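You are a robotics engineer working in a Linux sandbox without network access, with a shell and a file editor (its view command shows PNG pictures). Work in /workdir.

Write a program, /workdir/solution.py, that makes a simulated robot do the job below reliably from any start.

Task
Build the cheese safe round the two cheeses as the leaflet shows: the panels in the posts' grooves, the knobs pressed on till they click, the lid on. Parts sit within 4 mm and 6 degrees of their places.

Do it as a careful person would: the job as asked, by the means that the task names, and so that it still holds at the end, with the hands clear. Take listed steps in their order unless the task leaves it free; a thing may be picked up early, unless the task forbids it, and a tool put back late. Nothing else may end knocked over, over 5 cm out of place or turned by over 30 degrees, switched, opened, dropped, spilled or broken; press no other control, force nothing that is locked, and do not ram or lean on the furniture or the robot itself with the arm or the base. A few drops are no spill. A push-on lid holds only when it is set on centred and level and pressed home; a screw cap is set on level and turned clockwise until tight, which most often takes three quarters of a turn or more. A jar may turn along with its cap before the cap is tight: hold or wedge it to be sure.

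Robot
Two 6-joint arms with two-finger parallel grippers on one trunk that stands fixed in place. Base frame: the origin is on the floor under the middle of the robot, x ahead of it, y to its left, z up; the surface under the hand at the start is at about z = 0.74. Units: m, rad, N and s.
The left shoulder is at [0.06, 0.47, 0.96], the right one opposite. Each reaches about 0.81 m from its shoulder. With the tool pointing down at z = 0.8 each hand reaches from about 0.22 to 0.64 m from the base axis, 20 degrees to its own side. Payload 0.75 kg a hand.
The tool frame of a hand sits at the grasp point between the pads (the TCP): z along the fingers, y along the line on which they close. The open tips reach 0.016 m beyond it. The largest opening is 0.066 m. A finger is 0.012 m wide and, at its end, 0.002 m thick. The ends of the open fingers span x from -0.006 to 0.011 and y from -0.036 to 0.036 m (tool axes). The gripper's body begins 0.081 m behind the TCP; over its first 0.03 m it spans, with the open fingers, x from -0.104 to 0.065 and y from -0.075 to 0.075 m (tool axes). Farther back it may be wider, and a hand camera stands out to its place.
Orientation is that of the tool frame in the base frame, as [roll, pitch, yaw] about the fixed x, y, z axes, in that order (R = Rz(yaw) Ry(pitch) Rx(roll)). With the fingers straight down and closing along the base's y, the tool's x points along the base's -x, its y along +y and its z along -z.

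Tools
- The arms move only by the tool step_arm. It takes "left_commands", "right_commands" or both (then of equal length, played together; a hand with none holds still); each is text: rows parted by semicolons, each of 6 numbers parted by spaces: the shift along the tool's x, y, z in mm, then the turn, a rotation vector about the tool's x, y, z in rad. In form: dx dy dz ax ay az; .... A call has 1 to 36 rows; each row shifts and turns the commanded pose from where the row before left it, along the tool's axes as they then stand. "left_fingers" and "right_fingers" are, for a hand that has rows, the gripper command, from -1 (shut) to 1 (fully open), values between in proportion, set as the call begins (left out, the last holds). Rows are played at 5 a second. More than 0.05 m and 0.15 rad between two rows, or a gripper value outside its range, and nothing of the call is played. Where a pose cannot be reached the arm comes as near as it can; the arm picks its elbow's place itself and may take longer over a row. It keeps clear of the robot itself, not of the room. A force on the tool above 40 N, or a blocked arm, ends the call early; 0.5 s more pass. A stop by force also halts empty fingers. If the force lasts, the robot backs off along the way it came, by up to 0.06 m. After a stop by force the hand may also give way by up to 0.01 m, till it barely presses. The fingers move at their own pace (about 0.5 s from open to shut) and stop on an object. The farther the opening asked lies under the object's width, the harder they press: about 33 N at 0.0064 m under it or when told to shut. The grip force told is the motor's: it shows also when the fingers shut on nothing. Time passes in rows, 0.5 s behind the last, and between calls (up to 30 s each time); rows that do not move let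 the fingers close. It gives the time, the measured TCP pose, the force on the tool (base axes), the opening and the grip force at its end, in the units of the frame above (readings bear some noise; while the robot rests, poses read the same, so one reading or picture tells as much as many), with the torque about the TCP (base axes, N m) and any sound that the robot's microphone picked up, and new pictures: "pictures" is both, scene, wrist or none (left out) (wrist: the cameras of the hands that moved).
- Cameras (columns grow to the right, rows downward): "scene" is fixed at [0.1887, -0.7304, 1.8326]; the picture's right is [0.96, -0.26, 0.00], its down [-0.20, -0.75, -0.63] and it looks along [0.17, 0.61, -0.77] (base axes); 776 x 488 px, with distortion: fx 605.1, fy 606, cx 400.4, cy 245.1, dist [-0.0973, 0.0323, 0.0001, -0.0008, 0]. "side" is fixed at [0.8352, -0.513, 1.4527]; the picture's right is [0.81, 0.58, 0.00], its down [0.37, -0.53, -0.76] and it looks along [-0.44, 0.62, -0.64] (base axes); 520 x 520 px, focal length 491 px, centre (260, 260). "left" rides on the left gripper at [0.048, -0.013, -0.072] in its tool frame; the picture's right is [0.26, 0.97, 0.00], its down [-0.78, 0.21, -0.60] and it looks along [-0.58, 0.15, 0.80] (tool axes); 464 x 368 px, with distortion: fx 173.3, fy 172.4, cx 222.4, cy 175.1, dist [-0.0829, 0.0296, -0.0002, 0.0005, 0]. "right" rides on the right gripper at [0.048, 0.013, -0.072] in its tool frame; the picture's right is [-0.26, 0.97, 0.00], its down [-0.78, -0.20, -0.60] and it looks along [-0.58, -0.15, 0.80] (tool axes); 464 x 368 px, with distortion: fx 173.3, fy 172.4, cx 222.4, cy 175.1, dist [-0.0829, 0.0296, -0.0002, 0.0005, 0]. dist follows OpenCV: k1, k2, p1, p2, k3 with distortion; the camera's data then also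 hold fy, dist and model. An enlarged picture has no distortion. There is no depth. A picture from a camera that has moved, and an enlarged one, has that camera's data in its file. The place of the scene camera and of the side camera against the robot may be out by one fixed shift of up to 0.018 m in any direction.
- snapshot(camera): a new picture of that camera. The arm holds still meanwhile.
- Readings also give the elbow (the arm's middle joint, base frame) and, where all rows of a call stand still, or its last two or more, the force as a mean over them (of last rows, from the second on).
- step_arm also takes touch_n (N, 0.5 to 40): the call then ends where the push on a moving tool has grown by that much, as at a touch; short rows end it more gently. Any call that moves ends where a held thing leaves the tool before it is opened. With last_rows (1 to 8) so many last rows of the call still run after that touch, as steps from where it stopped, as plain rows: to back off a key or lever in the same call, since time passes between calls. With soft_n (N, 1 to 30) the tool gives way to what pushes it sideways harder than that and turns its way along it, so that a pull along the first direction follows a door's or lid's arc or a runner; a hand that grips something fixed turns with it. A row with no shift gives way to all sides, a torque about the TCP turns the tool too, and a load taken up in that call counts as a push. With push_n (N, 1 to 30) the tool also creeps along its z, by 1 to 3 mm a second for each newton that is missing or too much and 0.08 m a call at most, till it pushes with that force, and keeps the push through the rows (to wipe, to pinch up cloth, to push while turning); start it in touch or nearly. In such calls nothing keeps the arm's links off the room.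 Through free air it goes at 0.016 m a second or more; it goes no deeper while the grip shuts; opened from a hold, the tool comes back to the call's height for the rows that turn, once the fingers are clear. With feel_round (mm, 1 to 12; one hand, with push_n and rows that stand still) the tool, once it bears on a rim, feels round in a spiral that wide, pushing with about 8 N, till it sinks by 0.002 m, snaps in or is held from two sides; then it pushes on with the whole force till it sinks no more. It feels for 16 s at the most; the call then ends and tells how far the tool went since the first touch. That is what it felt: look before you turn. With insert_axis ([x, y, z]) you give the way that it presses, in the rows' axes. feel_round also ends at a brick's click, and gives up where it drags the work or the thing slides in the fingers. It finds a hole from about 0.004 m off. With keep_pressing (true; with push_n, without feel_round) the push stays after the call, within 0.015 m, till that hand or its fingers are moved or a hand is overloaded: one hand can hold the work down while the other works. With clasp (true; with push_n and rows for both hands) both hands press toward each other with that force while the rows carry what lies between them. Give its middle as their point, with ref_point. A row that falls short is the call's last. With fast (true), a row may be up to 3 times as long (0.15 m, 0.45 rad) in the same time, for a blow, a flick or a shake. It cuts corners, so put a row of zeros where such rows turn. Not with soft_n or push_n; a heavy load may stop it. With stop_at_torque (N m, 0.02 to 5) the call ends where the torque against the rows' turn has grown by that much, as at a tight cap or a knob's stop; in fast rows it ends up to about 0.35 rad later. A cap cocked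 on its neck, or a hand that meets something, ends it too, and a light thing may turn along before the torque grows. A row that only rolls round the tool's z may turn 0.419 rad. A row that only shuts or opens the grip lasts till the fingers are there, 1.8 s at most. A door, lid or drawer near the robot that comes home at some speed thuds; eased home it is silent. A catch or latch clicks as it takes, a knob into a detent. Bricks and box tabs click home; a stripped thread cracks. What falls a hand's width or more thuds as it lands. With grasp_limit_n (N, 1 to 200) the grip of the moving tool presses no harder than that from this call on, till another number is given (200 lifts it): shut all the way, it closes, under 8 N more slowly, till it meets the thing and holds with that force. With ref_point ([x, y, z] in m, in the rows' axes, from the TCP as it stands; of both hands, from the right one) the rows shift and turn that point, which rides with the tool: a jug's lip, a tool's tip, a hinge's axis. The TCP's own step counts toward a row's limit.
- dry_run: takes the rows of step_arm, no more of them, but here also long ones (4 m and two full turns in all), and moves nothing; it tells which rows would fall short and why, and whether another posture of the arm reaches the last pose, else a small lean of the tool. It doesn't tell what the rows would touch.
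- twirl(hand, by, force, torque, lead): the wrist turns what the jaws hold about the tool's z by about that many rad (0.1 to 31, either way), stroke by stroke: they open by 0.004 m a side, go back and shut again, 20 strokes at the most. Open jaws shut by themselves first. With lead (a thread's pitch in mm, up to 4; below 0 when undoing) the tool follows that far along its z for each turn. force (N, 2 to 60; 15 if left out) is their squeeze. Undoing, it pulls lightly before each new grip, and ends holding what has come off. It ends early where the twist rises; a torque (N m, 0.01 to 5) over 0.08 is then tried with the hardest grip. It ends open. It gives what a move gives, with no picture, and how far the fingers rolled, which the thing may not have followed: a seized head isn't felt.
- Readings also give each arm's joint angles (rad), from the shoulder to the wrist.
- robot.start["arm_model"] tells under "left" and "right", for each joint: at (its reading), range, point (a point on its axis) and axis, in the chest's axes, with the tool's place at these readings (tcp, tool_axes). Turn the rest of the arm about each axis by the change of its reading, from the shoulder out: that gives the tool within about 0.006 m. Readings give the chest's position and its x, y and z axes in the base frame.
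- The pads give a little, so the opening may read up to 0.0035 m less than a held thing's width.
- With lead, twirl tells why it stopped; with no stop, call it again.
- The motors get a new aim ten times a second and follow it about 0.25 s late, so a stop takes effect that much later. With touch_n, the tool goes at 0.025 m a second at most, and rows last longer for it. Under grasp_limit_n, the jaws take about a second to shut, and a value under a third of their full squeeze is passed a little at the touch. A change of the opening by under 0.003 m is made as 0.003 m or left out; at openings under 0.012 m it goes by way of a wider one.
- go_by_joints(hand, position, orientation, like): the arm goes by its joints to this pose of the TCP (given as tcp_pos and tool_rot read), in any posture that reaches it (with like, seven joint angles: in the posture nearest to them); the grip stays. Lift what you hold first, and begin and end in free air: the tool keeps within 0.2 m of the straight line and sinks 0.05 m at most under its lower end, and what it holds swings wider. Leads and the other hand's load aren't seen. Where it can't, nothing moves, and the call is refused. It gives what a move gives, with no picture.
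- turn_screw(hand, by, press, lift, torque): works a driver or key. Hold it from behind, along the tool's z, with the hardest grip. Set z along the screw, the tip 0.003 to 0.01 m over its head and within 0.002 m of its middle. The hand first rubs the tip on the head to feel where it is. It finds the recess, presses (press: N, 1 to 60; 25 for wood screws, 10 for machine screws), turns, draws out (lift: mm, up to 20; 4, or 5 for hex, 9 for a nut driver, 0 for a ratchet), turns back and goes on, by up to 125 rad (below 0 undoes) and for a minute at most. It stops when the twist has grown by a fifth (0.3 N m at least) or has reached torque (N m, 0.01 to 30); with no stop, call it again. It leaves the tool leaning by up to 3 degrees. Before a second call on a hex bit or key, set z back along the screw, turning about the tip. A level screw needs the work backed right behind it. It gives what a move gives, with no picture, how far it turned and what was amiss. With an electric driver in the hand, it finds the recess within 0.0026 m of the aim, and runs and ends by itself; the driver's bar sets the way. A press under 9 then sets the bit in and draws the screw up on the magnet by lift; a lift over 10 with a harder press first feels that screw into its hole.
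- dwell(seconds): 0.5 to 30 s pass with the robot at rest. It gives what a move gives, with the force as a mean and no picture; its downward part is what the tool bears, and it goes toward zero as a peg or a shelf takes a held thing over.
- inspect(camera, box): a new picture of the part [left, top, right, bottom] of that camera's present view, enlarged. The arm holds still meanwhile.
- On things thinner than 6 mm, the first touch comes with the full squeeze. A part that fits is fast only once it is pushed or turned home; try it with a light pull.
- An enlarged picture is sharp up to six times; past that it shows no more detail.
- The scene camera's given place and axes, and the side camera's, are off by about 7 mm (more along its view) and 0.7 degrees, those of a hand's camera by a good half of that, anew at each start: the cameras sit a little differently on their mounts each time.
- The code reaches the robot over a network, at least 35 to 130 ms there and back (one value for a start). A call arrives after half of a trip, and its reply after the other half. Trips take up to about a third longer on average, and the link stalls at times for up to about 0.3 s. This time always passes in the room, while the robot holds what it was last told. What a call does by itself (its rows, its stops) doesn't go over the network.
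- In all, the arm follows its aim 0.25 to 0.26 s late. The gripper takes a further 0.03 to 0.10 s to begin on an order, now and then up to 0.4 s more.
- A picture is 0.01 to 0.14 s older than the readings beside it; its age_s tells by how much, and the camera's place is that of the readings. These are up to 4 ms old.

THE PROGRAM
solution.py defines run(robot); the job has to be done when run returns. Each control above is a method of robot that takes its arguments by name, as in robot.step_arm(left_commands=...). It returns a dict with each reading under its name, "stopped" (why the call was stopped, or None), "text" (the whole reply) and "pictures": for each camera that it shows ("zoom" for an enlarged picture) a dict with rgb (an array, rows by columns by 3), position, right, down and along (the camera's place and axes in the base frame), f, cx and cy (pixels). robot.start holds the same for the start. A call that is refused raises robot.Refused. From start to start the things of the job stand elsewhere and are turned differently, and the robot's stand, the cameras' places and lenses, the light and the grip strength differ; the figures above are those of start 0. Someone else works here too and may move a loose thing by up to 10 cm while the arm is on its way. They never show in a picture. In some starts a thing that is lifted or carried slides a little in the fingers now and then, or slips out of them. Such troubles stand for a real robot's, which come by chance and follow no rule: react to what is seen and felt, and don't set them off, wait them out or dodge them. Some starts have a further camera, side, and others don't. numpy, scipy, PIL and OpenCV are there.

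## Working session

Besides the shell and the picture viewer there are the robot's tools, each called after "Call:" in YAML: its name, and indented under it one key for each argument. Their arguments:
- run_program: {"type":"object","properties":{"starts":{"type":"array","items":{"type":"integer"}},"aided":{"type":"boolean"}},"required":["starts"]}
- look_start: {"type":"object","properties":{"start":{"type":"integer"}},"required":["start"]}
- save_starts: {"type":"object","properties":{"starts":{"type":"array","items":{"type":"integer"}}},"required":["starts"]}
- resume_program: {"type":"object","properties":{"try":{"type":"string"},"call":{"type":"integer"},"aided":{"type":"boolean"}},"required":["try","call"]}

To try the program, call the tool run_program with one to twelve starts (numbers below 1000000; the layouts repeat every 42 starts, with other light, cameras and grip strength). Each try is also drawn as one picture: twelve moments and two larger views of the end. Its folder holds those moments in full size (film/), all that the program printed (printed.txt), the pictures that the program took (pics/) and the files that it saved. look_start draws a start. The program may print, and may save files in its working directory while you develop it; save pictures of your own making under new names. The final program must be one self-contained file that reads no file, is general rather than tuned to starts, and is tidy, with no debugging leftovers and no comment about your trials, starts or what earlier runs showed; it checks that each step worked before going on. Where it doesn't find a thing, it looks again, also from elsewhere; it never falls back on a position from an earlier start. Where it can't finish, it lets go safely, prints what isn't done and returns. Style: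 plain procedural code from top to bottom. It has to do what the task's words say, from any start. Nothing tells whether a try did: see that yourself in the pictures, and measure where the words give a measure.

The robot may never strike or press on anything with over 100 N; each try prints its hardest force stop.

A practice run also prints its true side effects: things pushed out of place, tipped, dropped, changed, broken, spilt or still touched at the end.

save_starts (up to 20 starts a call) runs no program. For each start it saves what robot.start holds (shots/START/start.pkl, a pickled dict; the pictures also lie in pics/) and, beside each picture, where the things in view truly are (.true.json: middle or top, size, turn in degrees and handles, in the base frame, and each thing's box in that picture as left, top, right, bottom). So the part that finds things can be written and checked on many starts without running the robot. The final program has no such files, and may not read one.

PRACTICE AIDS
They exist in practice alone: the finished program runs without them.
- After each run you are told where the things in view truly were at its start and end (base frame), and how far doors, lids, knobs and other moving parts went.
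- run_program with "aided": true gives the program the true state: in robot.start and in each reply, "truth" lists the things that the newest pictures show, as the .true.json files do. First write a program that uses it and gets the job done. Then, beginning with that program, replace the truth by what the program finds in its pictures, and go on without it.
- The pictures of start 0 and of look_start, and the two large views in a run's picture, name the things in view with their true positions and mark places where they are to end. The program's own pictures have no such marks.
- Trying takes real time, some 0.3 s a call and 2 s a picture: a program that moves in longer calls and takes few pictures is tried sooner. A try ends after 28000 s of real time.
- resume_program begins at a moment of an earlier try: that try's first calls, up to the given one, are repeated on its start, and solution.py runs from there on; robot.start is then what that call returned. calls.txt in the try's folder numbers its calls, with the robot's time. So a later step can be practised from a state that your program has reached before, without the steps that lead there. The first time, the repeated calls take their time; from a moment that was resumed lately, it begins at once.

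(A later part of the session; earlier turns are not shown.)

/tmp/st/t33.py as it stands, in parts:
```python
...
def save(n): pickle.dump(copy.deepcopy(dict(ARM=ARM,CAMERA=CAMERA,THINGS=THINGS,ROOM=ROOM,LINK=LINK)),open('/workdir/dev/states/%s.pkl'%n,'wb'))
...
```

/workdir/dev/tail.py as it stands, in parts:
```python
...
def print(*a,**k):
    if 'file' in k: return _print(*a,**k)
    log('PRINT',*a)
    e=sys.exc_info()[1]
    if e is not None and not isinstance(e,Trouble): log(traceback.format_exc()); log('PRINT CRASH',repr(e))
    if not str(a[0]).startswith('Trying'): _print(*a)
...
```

Call:
run_program:
  starts: [318,319,320,321,322,323,324,325,326,327]

```text
start 318: the program ran to its end; ended at 1689 s after 1406 calls; force stops 0; side effects: none; picture: runs/042_start318/film.png
truly, at the start (base frame, m): cheese safe base middle [0.465, 0.168, 0.754], turned -97.0 degrees; grooved corner post middle [0.383, 0.492, 0.823], turned -104.0 degrees; grooved corner post middle [0.369, 0.438, 0.823], turned 166.0 degrees; grooved corner post middle [0.356, 0.384, 0.823], turned 166.0 degrees; grooved corner post middle [0.342, 0.33, 0.823], turned -14.0 degrees; gauze panel middle [0.328, -0.075, 0.802], turned -85.0 degrees; gauze panel middle [0.37, -0.071, 0.802], turned -85.0 degrees; gauze panel middle [0.412, -0.068, 0.802], turned -85.0 degrees; gauze panel middle [0.453, -0.064, 0.802], turned -85.0 degrees; small clay saucer middle [0.368, 0.671, 0.75], turned -71.0 degrees; small hard cheese middle [0.413, -0.25, 0.762], turned -56.0 degrees; small clay saucer middle [0.506, 0.662, 0.75], turned -66.0 degrees; small hard cheese middle [0.56, -0.271, 0.762], turned -51.0 degrees; top frame middle [0.688, 0.435, 0.746], turned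 108.0 degrees; green safe lid middle [0.583, -0.096, 0.758], turned -90.0 degrees; red corner knob middle [0.351, 0.582, 0.751], turned -21.0 degrees
truly, at the end (base frame, m): cheese safe base middle [0.489, 0.33, 0.754], turned -104.0 degrees; grooved corner post middle [0.592, 0.392, 0.829], turned 166.0 degrees; grooved corner post middle [0.385, 0.269, 0.829], turned -14.0 degrees; grooved corner post middle [0.427, 0.434, 0.829], turned -104.0 degrees; grooved corner post middle [0.55, 0.227, 0.829], turned 76.0 degrees; gauze panel middle [0.509, 0.413, 0.825], turned -14.0 degrees; gauze panel middle [0.467, 0.248, 0.825], turned -14.0 degrees; gauze panel middle [0.406, 0.352, 0.825], turned -104.0 degrees; gauze panel middle [0.571, 0.31, 0.825], turned -104.0 degrees; small clay saucer middle [0.465, 0.368, 0.76], turned -117.0 degrees; small hard cheese middle [0.467, 0.368, 0.777], turned -60.0 degrees; small clay saucer middle [0.51, 0.294, 0.76], turned -132.0 degrees; small hard cheese middle [0.511, 0.293, 0.777], turned 44.0 degrees; top frame middle [0.489, 0.331, 0.89], turned -14.0 degrees; green safe lid middle [0.489, 0.331, 0.907], turned -104.0 degrees; red corner knob middle [0.592, 0.392, 0.907], turned -117.0 degrees
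The cheese safe is built.

start 319: the program ran to its end; ended at 1903 s after 1632 calls; force stops 0; side effects: none; picture: runs/042_start319/film.png
truly, at the start (base frame, m): cheese safe base middle [0.468, 0.045, 0.754], turned -88.0 degrees; grooved corner post middle [0.371, 0.361, 0.823], turned -94.0 degrees; grooved corner post middle [0.366, 0.305, 0.823], turned 176.0 degrees; grooved corner post middle [0.362, 0.25, 0.823], turned 176.0 degrees; grooved corner post middle [0.358, 0.194, 0.823], turned -4.0 degrees; gauze panel middle [0.317, -0.195, 0.802], turned -85.0 degrees; gauze panel middle [0.359, -0.191, 0.802], turned -85.0 degrees; gauze panel middle [0.401, -0.187, 0.802], turned -85.0 degrees; gauze panel middle [0.443, -0.183, 0.802], turned -85.0 degrees; small clay saucer middle [0.397, 0.533, 0.75], turned -69.0 degrees; small hard cheese middle [0.393, -0.365, 0.762], turned 64.0 degrees; small clay saucer middle [0.506, 0.482, 0.75], turned 99.0 degrees; small hard cheese middle [0.615, -0.327, 0.762], turned -177.0 degrees; top frame middle [0.561, 0.274, 0.746], turned -91.0 degrees; green safe lid middle [0.599, -0.165, 0.758], turned -106.0 degrees; red corner knob middle [0.409, 0.453, 0.751], turned -119.0 degrees
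truly, at the end (base frame, m): cheese safe base middle [0.517, 0.28, 0.754], turned -89.0 degrees; grooved corner post middle [0.604, 0.197, 0.829], turned 91.0 degrees; grooved corner post middle [0.6, 0.367, 0.829], turned -178.0 degrees; grooved corner post middle [0.43, 0.363, 0.829], turned -88.0 degrees; grooved corner post middle [0.434, 0.193, 0.829], turned 1.0 degrees; gauze panel middle [0.432, 0.278, 0.825], turned -89.0 degrees; gauze panel middle [0.518, 0.195, 0.825], turned 2.0 degrees; gauze panel middle [0.514, 0.366, 0.825], turned 2.0 degrees; small clay saucer middle [0.485, 0.31, 0.76], turned -116.0 degrees; small hard cheese middle [0.548, 0.249, 0.777], turned 115.0 degrees; small clay saucer middle [0.547, 0.249, 0.76], turned 87.0 degrees; small hard cheese middle [0.484, 0.31, 0.777], turned -105.0 degrees; top frame middle [0.517, 0.279, 0.89], turned -88.0 degrees; green safe lid middle [0.516, 0.28, 0.907], turned -88.0 degrees; red corner knob middle [0.434, 0.193, 0.907], turned -177.0 degrees; red corner knob middle [0.43, 0.363, 0.907], turned 9.0 degrees
Trying again: the saucer has moved.
The cheese safe is built.

start 320: the program ran to its end; ended at 1840 s after 1456 calls; force stops 0; side effects: none; picture: runs/042_start320/film.png
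truly, at the start (base frame, m): cheese safe base middle [0.49, 0.15, 0.754], turned -90.0 degrees; grooved corner post middle [0.336, 0.452, 0.823], turned -96.0 degrees; grooved corner post middle [0.33, 0.396, 0.823], turned 174.0 degrees; grooved corner post middle [0.324, 0.341, 0.823], turned 174.0 degrees; grooved corner post middle [0.318, 0.285, 0.823], turned -6.0 degrees; gauze panel middle [0.323, -0.082, 0.802], turned -85.0 degrees; gauze panel middle [0.365, -0.079, 0.802], turned -85.0 degrees; gauze panel middle [0.406, -0.075, 0.802], turned -85.0 degrees; gauze panel middle [0.448, -0.071, 0.802], turned -85.0 degrees; small clay saucer middle [0.354, 0.619, 0.75], turned 175.0 degrees; small hard cheese middle [0.39, -0.238, 0.762], turned 45.0 degrees; small clay saucer middle [0.502, 0.648, 0.75], turned -175.0 degrees; small hard cheese middle [0.486, -0.29, 0.762], turned 44.0 degrees; top frame middle [0.524, 0.437, 0.746], turned 93.0 degrees; green safe lid middle [0.575, -0.06, 0.758], turned -98.0 degrees; red corner knob middle [0.492, 0.296, 0.751], turned 78.0 degrees
truly, at the end (base frame, m): cheese safe base middle [0.47, 0.344, 0.754], turned -97.0 degrees; grooved corner post middle [0.565, 0.418, 0.829], turned 173.0 degrees; grooved corner post middle [0.544, 0.249, 0.829], turned 83.0 degrees; grooved corner post middle [0.395, 0.438, 0.829], turned -97.0 degrees; grooved corner post middle [0.376, 0.269, 0.829], turned -7.0 degrees; gauze panel middle [0.48, 0.428, 0.825], turned -7.0 degrees; gauze panel middle [0.46, 0.259, 0.825], turned -7.0 degrees; gauze panel middle [0.555, 0.334, 0.825], turned -97.0 degrees; gauze panel middle [0.386, 0.354, 0.825], turned -97.0 degrees; small clay saucer middle [0.442, 0.378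, 0.76], turned 138.0 degrees; small hard cheese middle [0.443, 0.378, 0.777], turned 10.0 degrees; small clay saucer middle [0.495, 0.31, 0.76], turned 104.0 degrees; small hard cheese middle [0.495, 0.31, 0.777], turned 49.0 degrees; top frame middle [0.47, 0.343, 0.89], turned 83.0 degrees; green safe lid middle [0.469, 0.342, 0.907], turned -97.0 degrees; red corner knob middle [0.565, 0.418, 0.907], turned 131.0 degrees
The cheese safe is built.

start 321: the program ran to its end; ended at 1881 s after 1529 calls; force stops 0; side effects: none; picture: runs/042_start321/film.png
truly, at the start (base frame, m): cheese safe base middle [0.501, 0.012, 0.754], turned -98.0 degrees; grooved corner post middle [0.345, 0.319, 0.823], turned -90.0 degrees; grooved corner post middle [0.345, 0.263, 0.823], turned 180.0 degrees; grooved corner post middle [0.345, 0.207, 0.823], turned 180.0 degrees; grooved corner post middle [0.345, 0.151, 0.823], turned 0.0 degrees; gauze panel middle [0.307, -0.214, 0.802], turned -88.0 degrees; gauze panel middle [0.349, -0.213, 0.802], turned -88.0 degrees; gauze panel middle [0.391, -0.212, 0.802], turned -88.0 degrees; gauze panel middle [0.433, -0.21, 0.802], turned -88.0 degrees; small clay saucer middle [0.376, 0.402, 0.75], turned -6.0 degrees; small hard cheese middle [0.346, -0.386, 0.762], turned 133.0 degrees; small clay saucer middle [0.58, 0.496, 0.75], turned -79.0 degrees; small hard cheese middle [0.451, -0.423, 0.762], turned 39.0 degrees; top frame middle [0.55, 0.281, 0.746], turned -80.0 degrees; green safe lid middle [0.585, -0.339, 0.758], turned 0.0 degrees; red corner knob middle [0.287, 0.316, 0.751], turned 93.0 degrees
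truly, at the end (base frame, m): cheese safe base middle [0.491, 0.231, 0.754], turned -90.0 degrees; grooved corner post middle [0.576, 0.146, 0.829], turned 91.0 degrees; grooved corner post middle [0.576, 0.316, 0.829], turned 180.0 degrees; grooved corner post middle [0.406, 0.317, 0.829], turned -90.0 degrees; grooved corner post middle [0.406, 0.147, 0.829], turned 0.0 degrees; gauze panel middle [0.576, 0.231, 0.825], turned 90.0 degrees; gauze panel middle [0.406, 0.232, 0.825], turned -90.0 degrees; gauze panel middle [0.49, 0.146, 0.825], turned 0.0 degrees; gauze panel middle [0.491, 0.316, 0.825], turned 0.0 degrees; small hard cheese middle [0.46, 0.262, 0.777], turned -94.0 degrees; small clay saucer middle [0.521, 0.2, 0.76], turned -172.0 degrees; small hard cheese middle [0.522, 0.2, 0.777], turned -173.0 degrees; top frame middle [0.492, 0.231, 0.89], turned -90.0 degrees; green safe lid middle [0.492, 0.23, 0.907], turned 0.0 degrees; red corner knob middle [0.576, 0.146, 0.907], turned -4.0 degrees; red corner knob middle [0.406, 0.147, 0.907], turned 117.0 degrees
The cheese safe is built.

start 322: the program ran to its end; ended at 1791 s after 1424 calls; force stops 0; side effects: none; picture: runs/042_start322/film.png
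truly, at the start (base frame, m): cheese safe base middle [0.482, 0.043, 0.754], turned -94.0 degrees; grooved corner post middle [0.34, 0.361, 0.823], turned -88.0 degrees; grooved corner post middle [0.343, 0.305, 0.823], turned -178.0 degrees; grooved corner post middle [0.345, 0.249, 0.823], turned -178.0 degrees; grooved corner post middle [0.347, 0.193, 0.823], turned 2.0 degrees; gauze panel middle [0.339, -0.217, 0.802], turned -91.0 degrees; gauze panel middle [0.381, -0.217, 0.802], turned -91.0 degrees; gauze panel middle [0.423, -0.218, 0.802], turned -91.0 degrees; gauze panel middle [0.465, -0.218, 0.802], turned -91.0 degrees; small clay saucer middle [0.324, 0.454, 0.75], turned -120.0 degrees; small hard cheese middle [0.417, -0.425, 0.762], turned -176.0 degrees; small clay saucer middle [0.446, 0.483, 0.75], turned -55.0 degrees; small hard cheese middle [0.601, -0.369, 0.762], turned 49.0 degrees; top frame middle [0.537, 0.292, 0.746], turned -72.0 degrees; green safe lid middle [0.605, -0.191, 0.758], turned -4.0 degrees; red corner knob middle [0.313, 0.097, 0.751], turned -94.0 degrees
truly, at the end (base frame, m): cheese safe base middle [0.491, 0.261, 0.754], turned -88.0 degrees; grooved corner post middle [0.574, 0.349, 0.829], turned -178.0 degrees; grooved corner post middle [0.578, 0.179, 0.829], turned 91.0 degrees; grooved corner post middle [0.404, 0.344, 0.829], turned -88.0 degrees; grooved corner post middle [0.408, 0.174, 0.829], turned 0.0 degrees; gauze panel middle [0.576, 0.264, 0.825], turned 92.0 degrees; gauze panel middle [0.406, 0.259, 0.825], turned -89.0 degrees; gauze panel middle [0.493, 0.176, 0.825], turned 2.0 degrees; gauze panel middle [0.489, 0.346, 0.825], turned 2.0 degrees; small clay saucer middle [0.459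, 0.292, 0.76], turned 113.0 degrees; small hard cheese middle [0.458, 0.292, 0.777], turned -84.0 degrees; small clay saucer middle [0.521, 0.231, 0.76], turned -26.0 degrees; small hard cheese middle [0.523, 0.23, 0.777], turned 122.0 degrees; top frame middle [0.491, 0.261, 0.89], turned 1.0 degrees; green safe lid middle [0.491, 0.261, 0.907], turned 2.0 degrees; red corner knob middle [0.573, 0.349, 0.907], turned -49.0 degrees
The cheese safe is built.

start 323: the program ran to its end; ended at 2039 s after 1646 calls; force stops 0; side effects: none; picture: runs/042_start323/film.png
truly, at the start (base frame, m): cheese safe base middle [0.538, 0.048, 0.754], turned -93.0 degrees; grooved corner post middle [0.378, 0.363, 0.823], turned -96.0 degrees; grooved corner post middle [0.373, 0.308, 0.823], turned 174.0 degrees; grooved corner post middle [0.367, 0.252, 0.823], turned 174.0 degrees; grooved corner post middle [0.362, 0.196, 0.823], turned -6.0 degrees; gauze panel middle [0.315, -0.232, 0.802], turned -81.0 degrees; gauze panel middle [0.357, -0.226, 0.802], turned -81.0 degrees; gauze panel middle [0.398, -0.22, 0.802], turned -81.0 degrees; gauze panel middle [0.44, -0.214, 0.802], turned -81.0 degrees; small clay saucer middle [0.443, 0.504, 0.75], turned -102.0 degrees; small hard cheese middle [0.323, -0.438, 0.762], turned -97.0 degrees; small clay saucer middle [0.561, 0.473, 0.75], turned 91.0 degrees; small hard cheese middle [0.449, -0.402, 0.762], turned 148.0 degrees; top frame middle [0.574, 0.294, 0.746], turned -90.0 degrees; green safe lid middle [0.574, -0.189, 0.758], turned -173.0 degrees; red corner knob middle [0.32, 0.105, 0.751], turned 85.0 degrees
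truly, at the end (base frame, m): cheese safe base middle [0.509, 0.27, 0.754], turned -95.0 degrees; grooved corner post middle [0.586, 0.178, 0.829], turned 85.0 degrees; grooved corner post middle [0.601, 0.347, 0.829], turned 175.0 degrees; grooved corner post middle [0.431, 0.362, 0.829], turned -95.0 degrees; grooved corner post middle [0.417, 0.193, 0.829], turned -5.0 degrees; gauze panel middle [0.424, 0.278, 0.825], turned 85.0 degrees; gauze panel middle [0.593, 0.263, 0.825], turned 85.0 degrees; gauze panel middle [0.501, 0.185, 0.825], turned -5.0 degrees; gauze panel middle [0.516, 0.355, 0.825], turned -5.0 degrees; small clay saucer middle [0.48, 0.302, 0.76], turned 165.0 degrees; small hard cheese middle [0.536, 0.236, 0.777], turned -12.0 degrees; small clay saucer middle [0.535, 0.236, 0.76], turned -5.0 degrees; small hard cheese middle [0.482, 0.303, 0.777], turned -106.0 degrees; top frame middle [0.508, 0.27, 0.89], turned -95.0 degrees; green safe lid middle [0.508, 0.27, 0.907], turned 175.0 degrees; red corner knob middle [0.586, 0.178, 0.907], turned 111.0 degrees
Trying again: the knob has moved.
The cheese safe is built.

start 324: the program ran to its end; ended at 1840 s after 1560 calls; force stops 0; side effects: none; picture: runs/042_start324/film.png
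truly, at the start (base frame, m): cheese safe base middle [0.47, 0.14, 0.754], turned -89.0 degrees; grooved corner post middle [0.323, 0.514, 0.823], turned -80.0 degrees; grooved corner post middle [0.332, 0.459, 0.823], turned -170.0 degrees; grooved corner post middle [0.342, 0.403, 0.823], turned -170.0 degrees; grooved corner post middle [0.351, 0.348, 0.823], turned 10.0 degrees; gauze panel middle [0.337, -0.073, 0.802], turned -88.0 degrees; gauze panel middle [0.379, -0.071, 0.802], turned -88.0 degrees; gauze panel middle [0.421, -0.07, 0.802], turned -88.0 degrees; gauze panel middle [0.463, -0.068, 0.802], turned -88.0 degrees; small clay saucer middle [0.403, 0.692, 0.75], turned 123.0 degrees; small hard cheese middle [0.338, -0.285, 0.762], turned -83.0 degrees; small clay saucer middle [0.538, 0.629, 0.75], turned -144.0 degrees; small hard cheese middle [0.477, -0.235, 0.762], turned -148.0 degrees; top frame middle [0.622, 0.413, 0.746], turned 95.0 degrees; green safe lid middle [0.625, -0.051, 0.758], turned -89.0 degrees; red corner knob middle [0.348, 0.286, 0.751], turned 6.0 degrees
truly, at the end (base frame, m): cheese safe base middle [0.488, 0.41, 0.754], turned -81.0 degrees; grooved corner post middle [0.559, 0.508, 0.829], turned -171.0 degrees; grooved corner post middle [0.586, 0.339, 0.829], turned 99.0 degrees; grooved corner post middle [0.391, 0.48, 0.829], turned -81.0 degrees; grooved corner post middle [0.419, 0.312, 0.829], turned 9.0 degrees; gauze panel middle [0.474, 0.494, 0.825], turned 10.0 degrees; gauze panel middle [0.502, 0.325, 0.825], turned 9.0 degrees; gauze panel middle [0.573, 0.424, 0.825], turned -81.0 degrees; gauze panel middle [0.404, 0.396, 0.825], turned -81.0 degrees; small hard cheese middle [0.523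, 0.383, 0.777], turned 16.0 degrees; small clay saucer middle [0.523, 0.384, 0.76], turned 176.0 degrees; small hard cheese middle [0.453, 0.436, 0.777], turned -147.0 degrees; top frame middle [0.489, 0.409, 0.89], turned -171.0 degrees; green safe lid middle [0.489, 0.409, 0.907], turned -81.0 degrees; red corner knob middle [0.586, 0.339, 0.907], turned -152.0 degrees; red corner knob middle [0.559, 0.508, 0.907], turned 86.0 degrees
Trying again: the left arm was stopped: stopped in row 7 (left hand): the held thing left the tool.
Trying again: the frame has slipped out of the hand.
The cheese safe is built.

start 325: the program ran to its end; ended at 1786 s after 1497 calls; force stops 0; side effects: none; picture: runs/042_start325/film.png
truly, at the start (base frame, m): cheese safe base middle [0.428, 0.08, 0.754], turned -93.0 degrees; grooved corner post middle [0.326, 0.423, 0.823], turned -89.0 degrees; grooved corner post middle [0.327, 0.367, 0.823], turned -179.0 degrees; grooved corner post middle [0.328, 0.311, 0.823], turned -179.0 degrees; grooved corner post middle [0.329, 0.255, 0.823], turned 1.0 degrees; gauze panel middle [0.283, -0.159, 0.802], turned -93.0 degrees; gauze panel middle [0.325, -0.162, 0.802], turned -93.0 degrees; gauze panel middle [0.367, -0.164, 0.802], turned -93.0 degrees; gauze panel middle [0.409, -0.166, 0.802], turned -93.0 degrees; small clay saucer middle [0.337, 0.601, 0.75], turned -147.0 degrees; small hard cheese middle [0.523, -0.282, 0.762], turned -177.0 degrees; small clay saucer middle [0.577, 0.581, 0.75], turned 36.0 degrees; small hard cheese middle [0.302, -0.332, 0.762], turned -72.0 degrees; top frame middle [0.52, 0.365, 0.746], turned -86.0 degrees; green safe lid middle [0.53, -0.128, 0.758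], turned -90.0 degrees; red corner knob middle [0.293, 0.118, 0.751], turned -101.0 degrees
truly, at the end (base frame, m): cheese safe base middle [0.473, 0.344, 0.754], turned -89.0 degrees; grooved corner post middle [0.39, 0.258, 0.829], turned 1.0 degrees; grooved corner post middle [0.556, 0.431, 0.829], turned -179.0 degrees; grooved corner post middle [0.387, 0.428, 0.829], turned -89.0 degrees; grooved corner post middle [0.56, 0.261, 0.829], turned 93.0 degrees; gauze panel middle [0.474, 0.259, 0.825], turned 1.0 degrees; gauze panel middle [0.558, 0.346, 0.825], turned -89.0 degrees; gauze panel middle [0.389, 0.343, 0.825], turned -89.0 degrees; gauze panel middle [0.471, 0.43, 0.825], turned 1.0 degrees; small clay saucer middle [0.441, 0.375, 0.76], turned 103.0 degrees; small hard cheese middle [0.442, 0.375, 0.777], turned -162.0 degrees; small clay saucer middle [0.503, 0.313, 0.76], turned -11.0 degrees; small hard cheese middle [0.504, 0.313, 0.777], turned -128.0 degrees; top frame middle [0.474, 0.344, 0.89], turned -89.0 degrees; green safe lid middle [0.473, 0.343, 0.907], turned -89.0 degrees; red corner knob middle [0.387, 0.427, 0.907], turned -48.0 degrees
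Trying again: the right arm was stopped: stopped in row 9 (right hand): the held thing left the tool.
Trying again: the cheese has slipped out of the hand.
The cheese safe is built.

start 326: the program ran to its end; ended at 1843 s after 1475 calls; force stops 0; side effects: none; picture: runs/042_start326/film.png
truly, at the start (base frame, m): cheese safe base middle [0.473, 0.152, 0.754], turned -88.0 degrees; grooved corner post middle [0.37, 0.519, 0.823], turned -91.0 degrees; grooved corner post middle [0.369, 0.463, 0.823], turned 179.0 degrees; grooved corner post middle [0.368, 0.407, 0.823], turned 179.0 degrees; grooved corner post middle [0.367, 0.351, 0.823], turned -1.0 degrees; gauze panel middle [0.351, -0.061, 0.802], turned -92.0 degrees; gauze panel middle [0.393, -0.062, 0.802], turned -92.0 degrees; gauze panel middle [0.435, -0.064, 0.802], turned -92.0 degrees; gauze panel middle [0.477, -0.065, 0.802], turned -92.0 degrees; small clay saucer middle [0.393, 0.707, 0.75], turned -104.0 degrees; small hard cheese middle [0.364, -0.206, 0.762], turned -14.0 degrees; small clay saucer middle [0.496, 0.583, 0.75], turned -65.0 degrees; small hard cheese middle [0.378, -0.332, 0.762], turned -74.0 degrees; top frame middle [0.556, 0.391, 0.746], turned -99.0 degrees; green safe lid middle [0.648, -0.197, 0.758], turned 5.0 degrees; red corner knob middle [0.306, 0.395, 0.751], turned 61.0 degrees
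truly, at the end (base frame, m): cheese safe base middle [0.51, 0.337, 0.754], turned -89.0 degrees; grooved corner post middle [0.596, 0.253, 0.829], turned 91.0 degrees; grooved corner post middle [0.424, 0.421, 0.829], turned -89.0 degrees; grooved corner post middle [0.426, 0.251, 0.829], turned 1.0 degrees; gauze panel middle [0.509, 0.422, 0.825], turned 1.0 degrees; gauze panel middle [0.511, 0.252, 0.825], turned 1.0 degrees; gauze panel middle [0.425, 0.336, 0.825], turned -90.0 degrees; gauze panel middle [0.596, 0.338, 0.825], turned -89.0 degrees; small clay saucer middle [0.541, 0.306, 0.76], turned -174.0 degrees; small hard cheese middle [0.541, 0.306, 0.777], turned 38.0 degrees; small clay saucer middle [0.479, 0.368, 0.76], turned -173.0 degrees; small hard cheese middle [0.479, 0.368, 0.777], turned 17.0 degrees; top frame middle [0.511, 0.336, 0.89], turned -89.0 degrees; green safe lid middle [0.51, 0.336, 0.907], turned 0.0 degrees; red corner knob middle [0.426, 0.251, 0.907], turned -158.0 degrees; red corner knob middle [0.596, 0.253, 0.907], turned -110.0 degrees
Trying again: the saucer has moved.
The cheese safe is built.

start 327: the program ran to its end; ended at 1838 s after 1483 calls; force stops 0; side effects: none; picture: runs/042_start327/film.png
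truly, at the start (base frame, m): cheese safe base middle [0.44, 0.1, 0.754], turned -90.0 degrees; grooved corner post middle [0.288, 0.384, 0.823], turned -88.0 degrees; grooved corner post middle [0.291, 0.328, 0.823], turned -178.0 degrees; grooved corner post middle [0.293, 0.272, 0.823], turned -178.0 degrees; grooved corner post middle [0.295, 0.216, 0.823], turned 2.0 degrees; gauze panel middle [0.282, -0.128, 0.802], turned -90.0 degrees; gauze panel middle [0.324, -0.128, 0.802], turned -90.0 degrees; gauze panel middle [0.366, -0.128, 0.802], turned -90.0 degrees; gauze panel middle [0.408, -0.128, 0.802], turned -90.0 degrees; small clay saucer middle [0.283, 0.501, 0.75], turned -87.0 degrees; small hard cheese middle [0.325, -0.308, 0.762], turned 99.0 degrees; small clay saucer middle [0.324, 0.614, 0.75], turned -93.0 degrees; small hard cheese middle [0.542, -0.187, 0.762], turned 32.0 degrees; top frame middle [0.502, 0.348, 0.746], turned -90.0 degrees; green safe lid middle [0.696, -0.191, 0.758], turned -4.0 degrees; red corner knob middle [0.313, 0.119, 0.751], turned 91.0 degrees
truly, at the end (base frame, m): cheese safe base middle [0.448, 0.265, 0.754], turned -88.0 degrees; grooved corner post middle [0.367, 0.177, 0.829], turned 1.0 degrees; grooved corner post middle [0.53, 0.353, 0.829], turned -178.0 degrees; grooved corner post middle [0.36, 0.347, 0.829], turned -88.0 degrees; grooved corner post middle [0.537, 0.183, 0.829], turned 92.0 degrees; gauze panel middle [0.445, 0.35, 0.825], turned 2.0 degrees; gauze panel middle [0.452, 0.18, 0.825], turned 2.0 degrees; gauze panel middle [0.533, 0.268, 0.825], turned -88.0 degrees; gauze panel middle [0.364, 0.261, 0.825], turned -88.0 degrees; small clay saucer middle [0.415, 0.294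, 0.76], turned -76.0 degrees; small hard cheese middle [0.415, 0.295, 0.777], turned 69.0 degrees; small clay saucer middle [0.48, 0.236, 0.76], turned -121.0 degrees; small hard cheese middle [0.481, 0.236, 0.777], turned 83.0 degrees; top frame middle [0.448, 0.265, 0.89], turned -88.0 degrees; green safe lid middle [0.447, 0.266, 0.907], turned 2.0 degrees; red corner knob middle [0.367, 0.177, 0.907], turned 77.0 degrees
Trying again: the grip on the saucer failed.
The cheese safe is built.
```

```bash
cd /workdir && md5sum solution.py dev/bak/solution_final_042.py && python - <<'E'
from glob import glob
from PIL import Image, ImageDraw
ims=[]
for s in range(318,328):
    fs=sorted(glob(f'runs/042_start{s}/film/*s.png'))
    print(s,len(fs),fs[-1] if fs else None)
    im=Image.open(fs[-1]).convert('RGB')
    ims.append((s,im))
w,h=ims[0][1].size
print(w,h)
W=620;H=int(h*W/w)
M=Image.new('RGB',(W*3,H*4))
for i,(s,im) in enumerate(ims):
    t=im.resize((W,H));ImageDraw.Draw(t).text((5,5),str(s),fill=(255,0,0))
    M.paste(t,((i%3)*W,(i//3)*H))
M.save('dev/m_final042.png')
E
ls runs/042_start318 runs/042_start318/film; for s in $(seq 318 327); do echo "== $s"; cat runs/042_start$s/printed.txt | tail -8; done
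```

```text
185acb2366ea70ee7694210af55c8f34  solution.py
185acb2366ea70ee7694210af55c8f34  dev/bak/solution_final_042.py
318 12 runs/042_start318/film/11_1689s.png
319 12 runs/042_start319/film/11_1903s.png
320 12 runs/042_start320/film/11_1840s.png
321 12 runs/042_start321/film/11_1881s.png
322 12 runs/042_start322/film/11_1791s.png
323 12 runs/042_start323/film/11_2039s.png
324 12 runs/042_start324/film/11_1840s.png
325 12 runs/042_start325/film/11_1786s.png
326 12 runs/042_start326/film/11_1843s.png
327 12 runs/042_start327/film/11_1838s.png
640 400
runs/042_start318:
calls.txt
film
film.png
pics
printed.txt
solution.py

runs/042_start318/film:
00_0s.png
01_89s.png
02_197s.png
03_371s.png
04_562s.png
05_709s.png
06_803s.png
07_1004s.png
08_1219s.png
09_1462s.png
10_1587s.png
11_1689s.png
== 318
The cheese safe is built.
== 319
Trying again: the saucer has moved.
The cheese safe is built.
== 320
The cheese safe is built.
== 321
The cheese safe is built.
== 322
The cheese safe is built.
== 323
Trying again: the knob has moved.
The cheese safe is built.
== 324
Trying again: the left arm was stopped: stopped in row 7 (left hand): the held thing left the tool.
Trying again: the frame has slipped out of the hand.
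The cheese safe is built.
== 325
Trying again: the right arm was stopped: stopped in row 9 (right hand): the held thing left the tool.
Trying again: the cheese has slipped out of the hand.
The cheese safe is built.
== 326
Trying again: the saucer has moved.
The cheese safe is built.
== 327
Trying again: the grip on the saucer failed.
The cheese safe is built.
```

View /workdir/dev/m_final042.png

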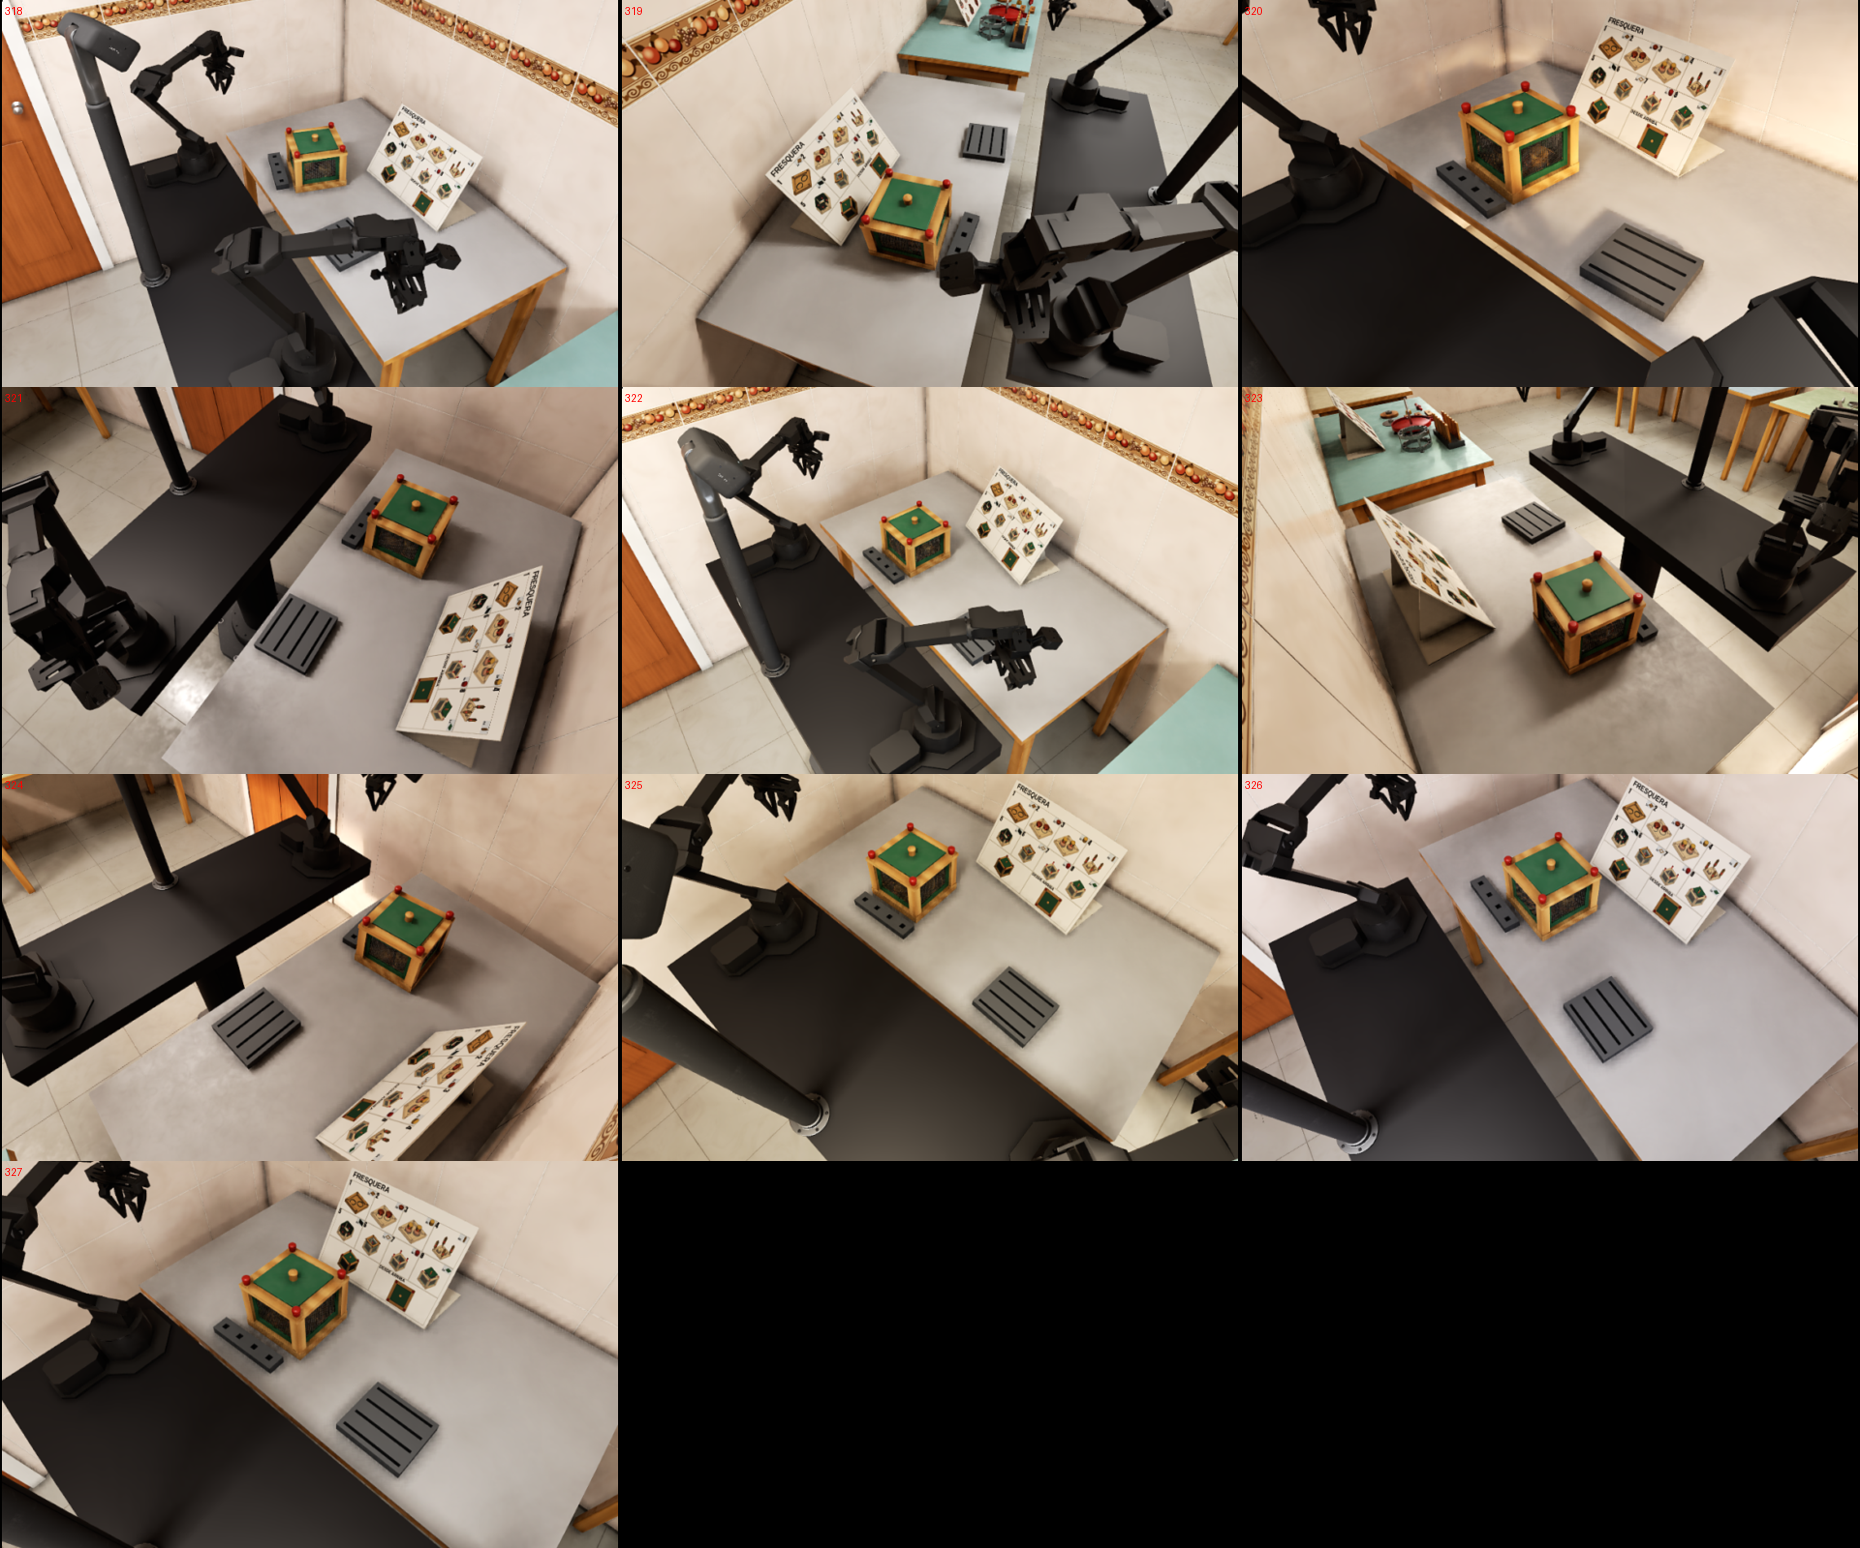

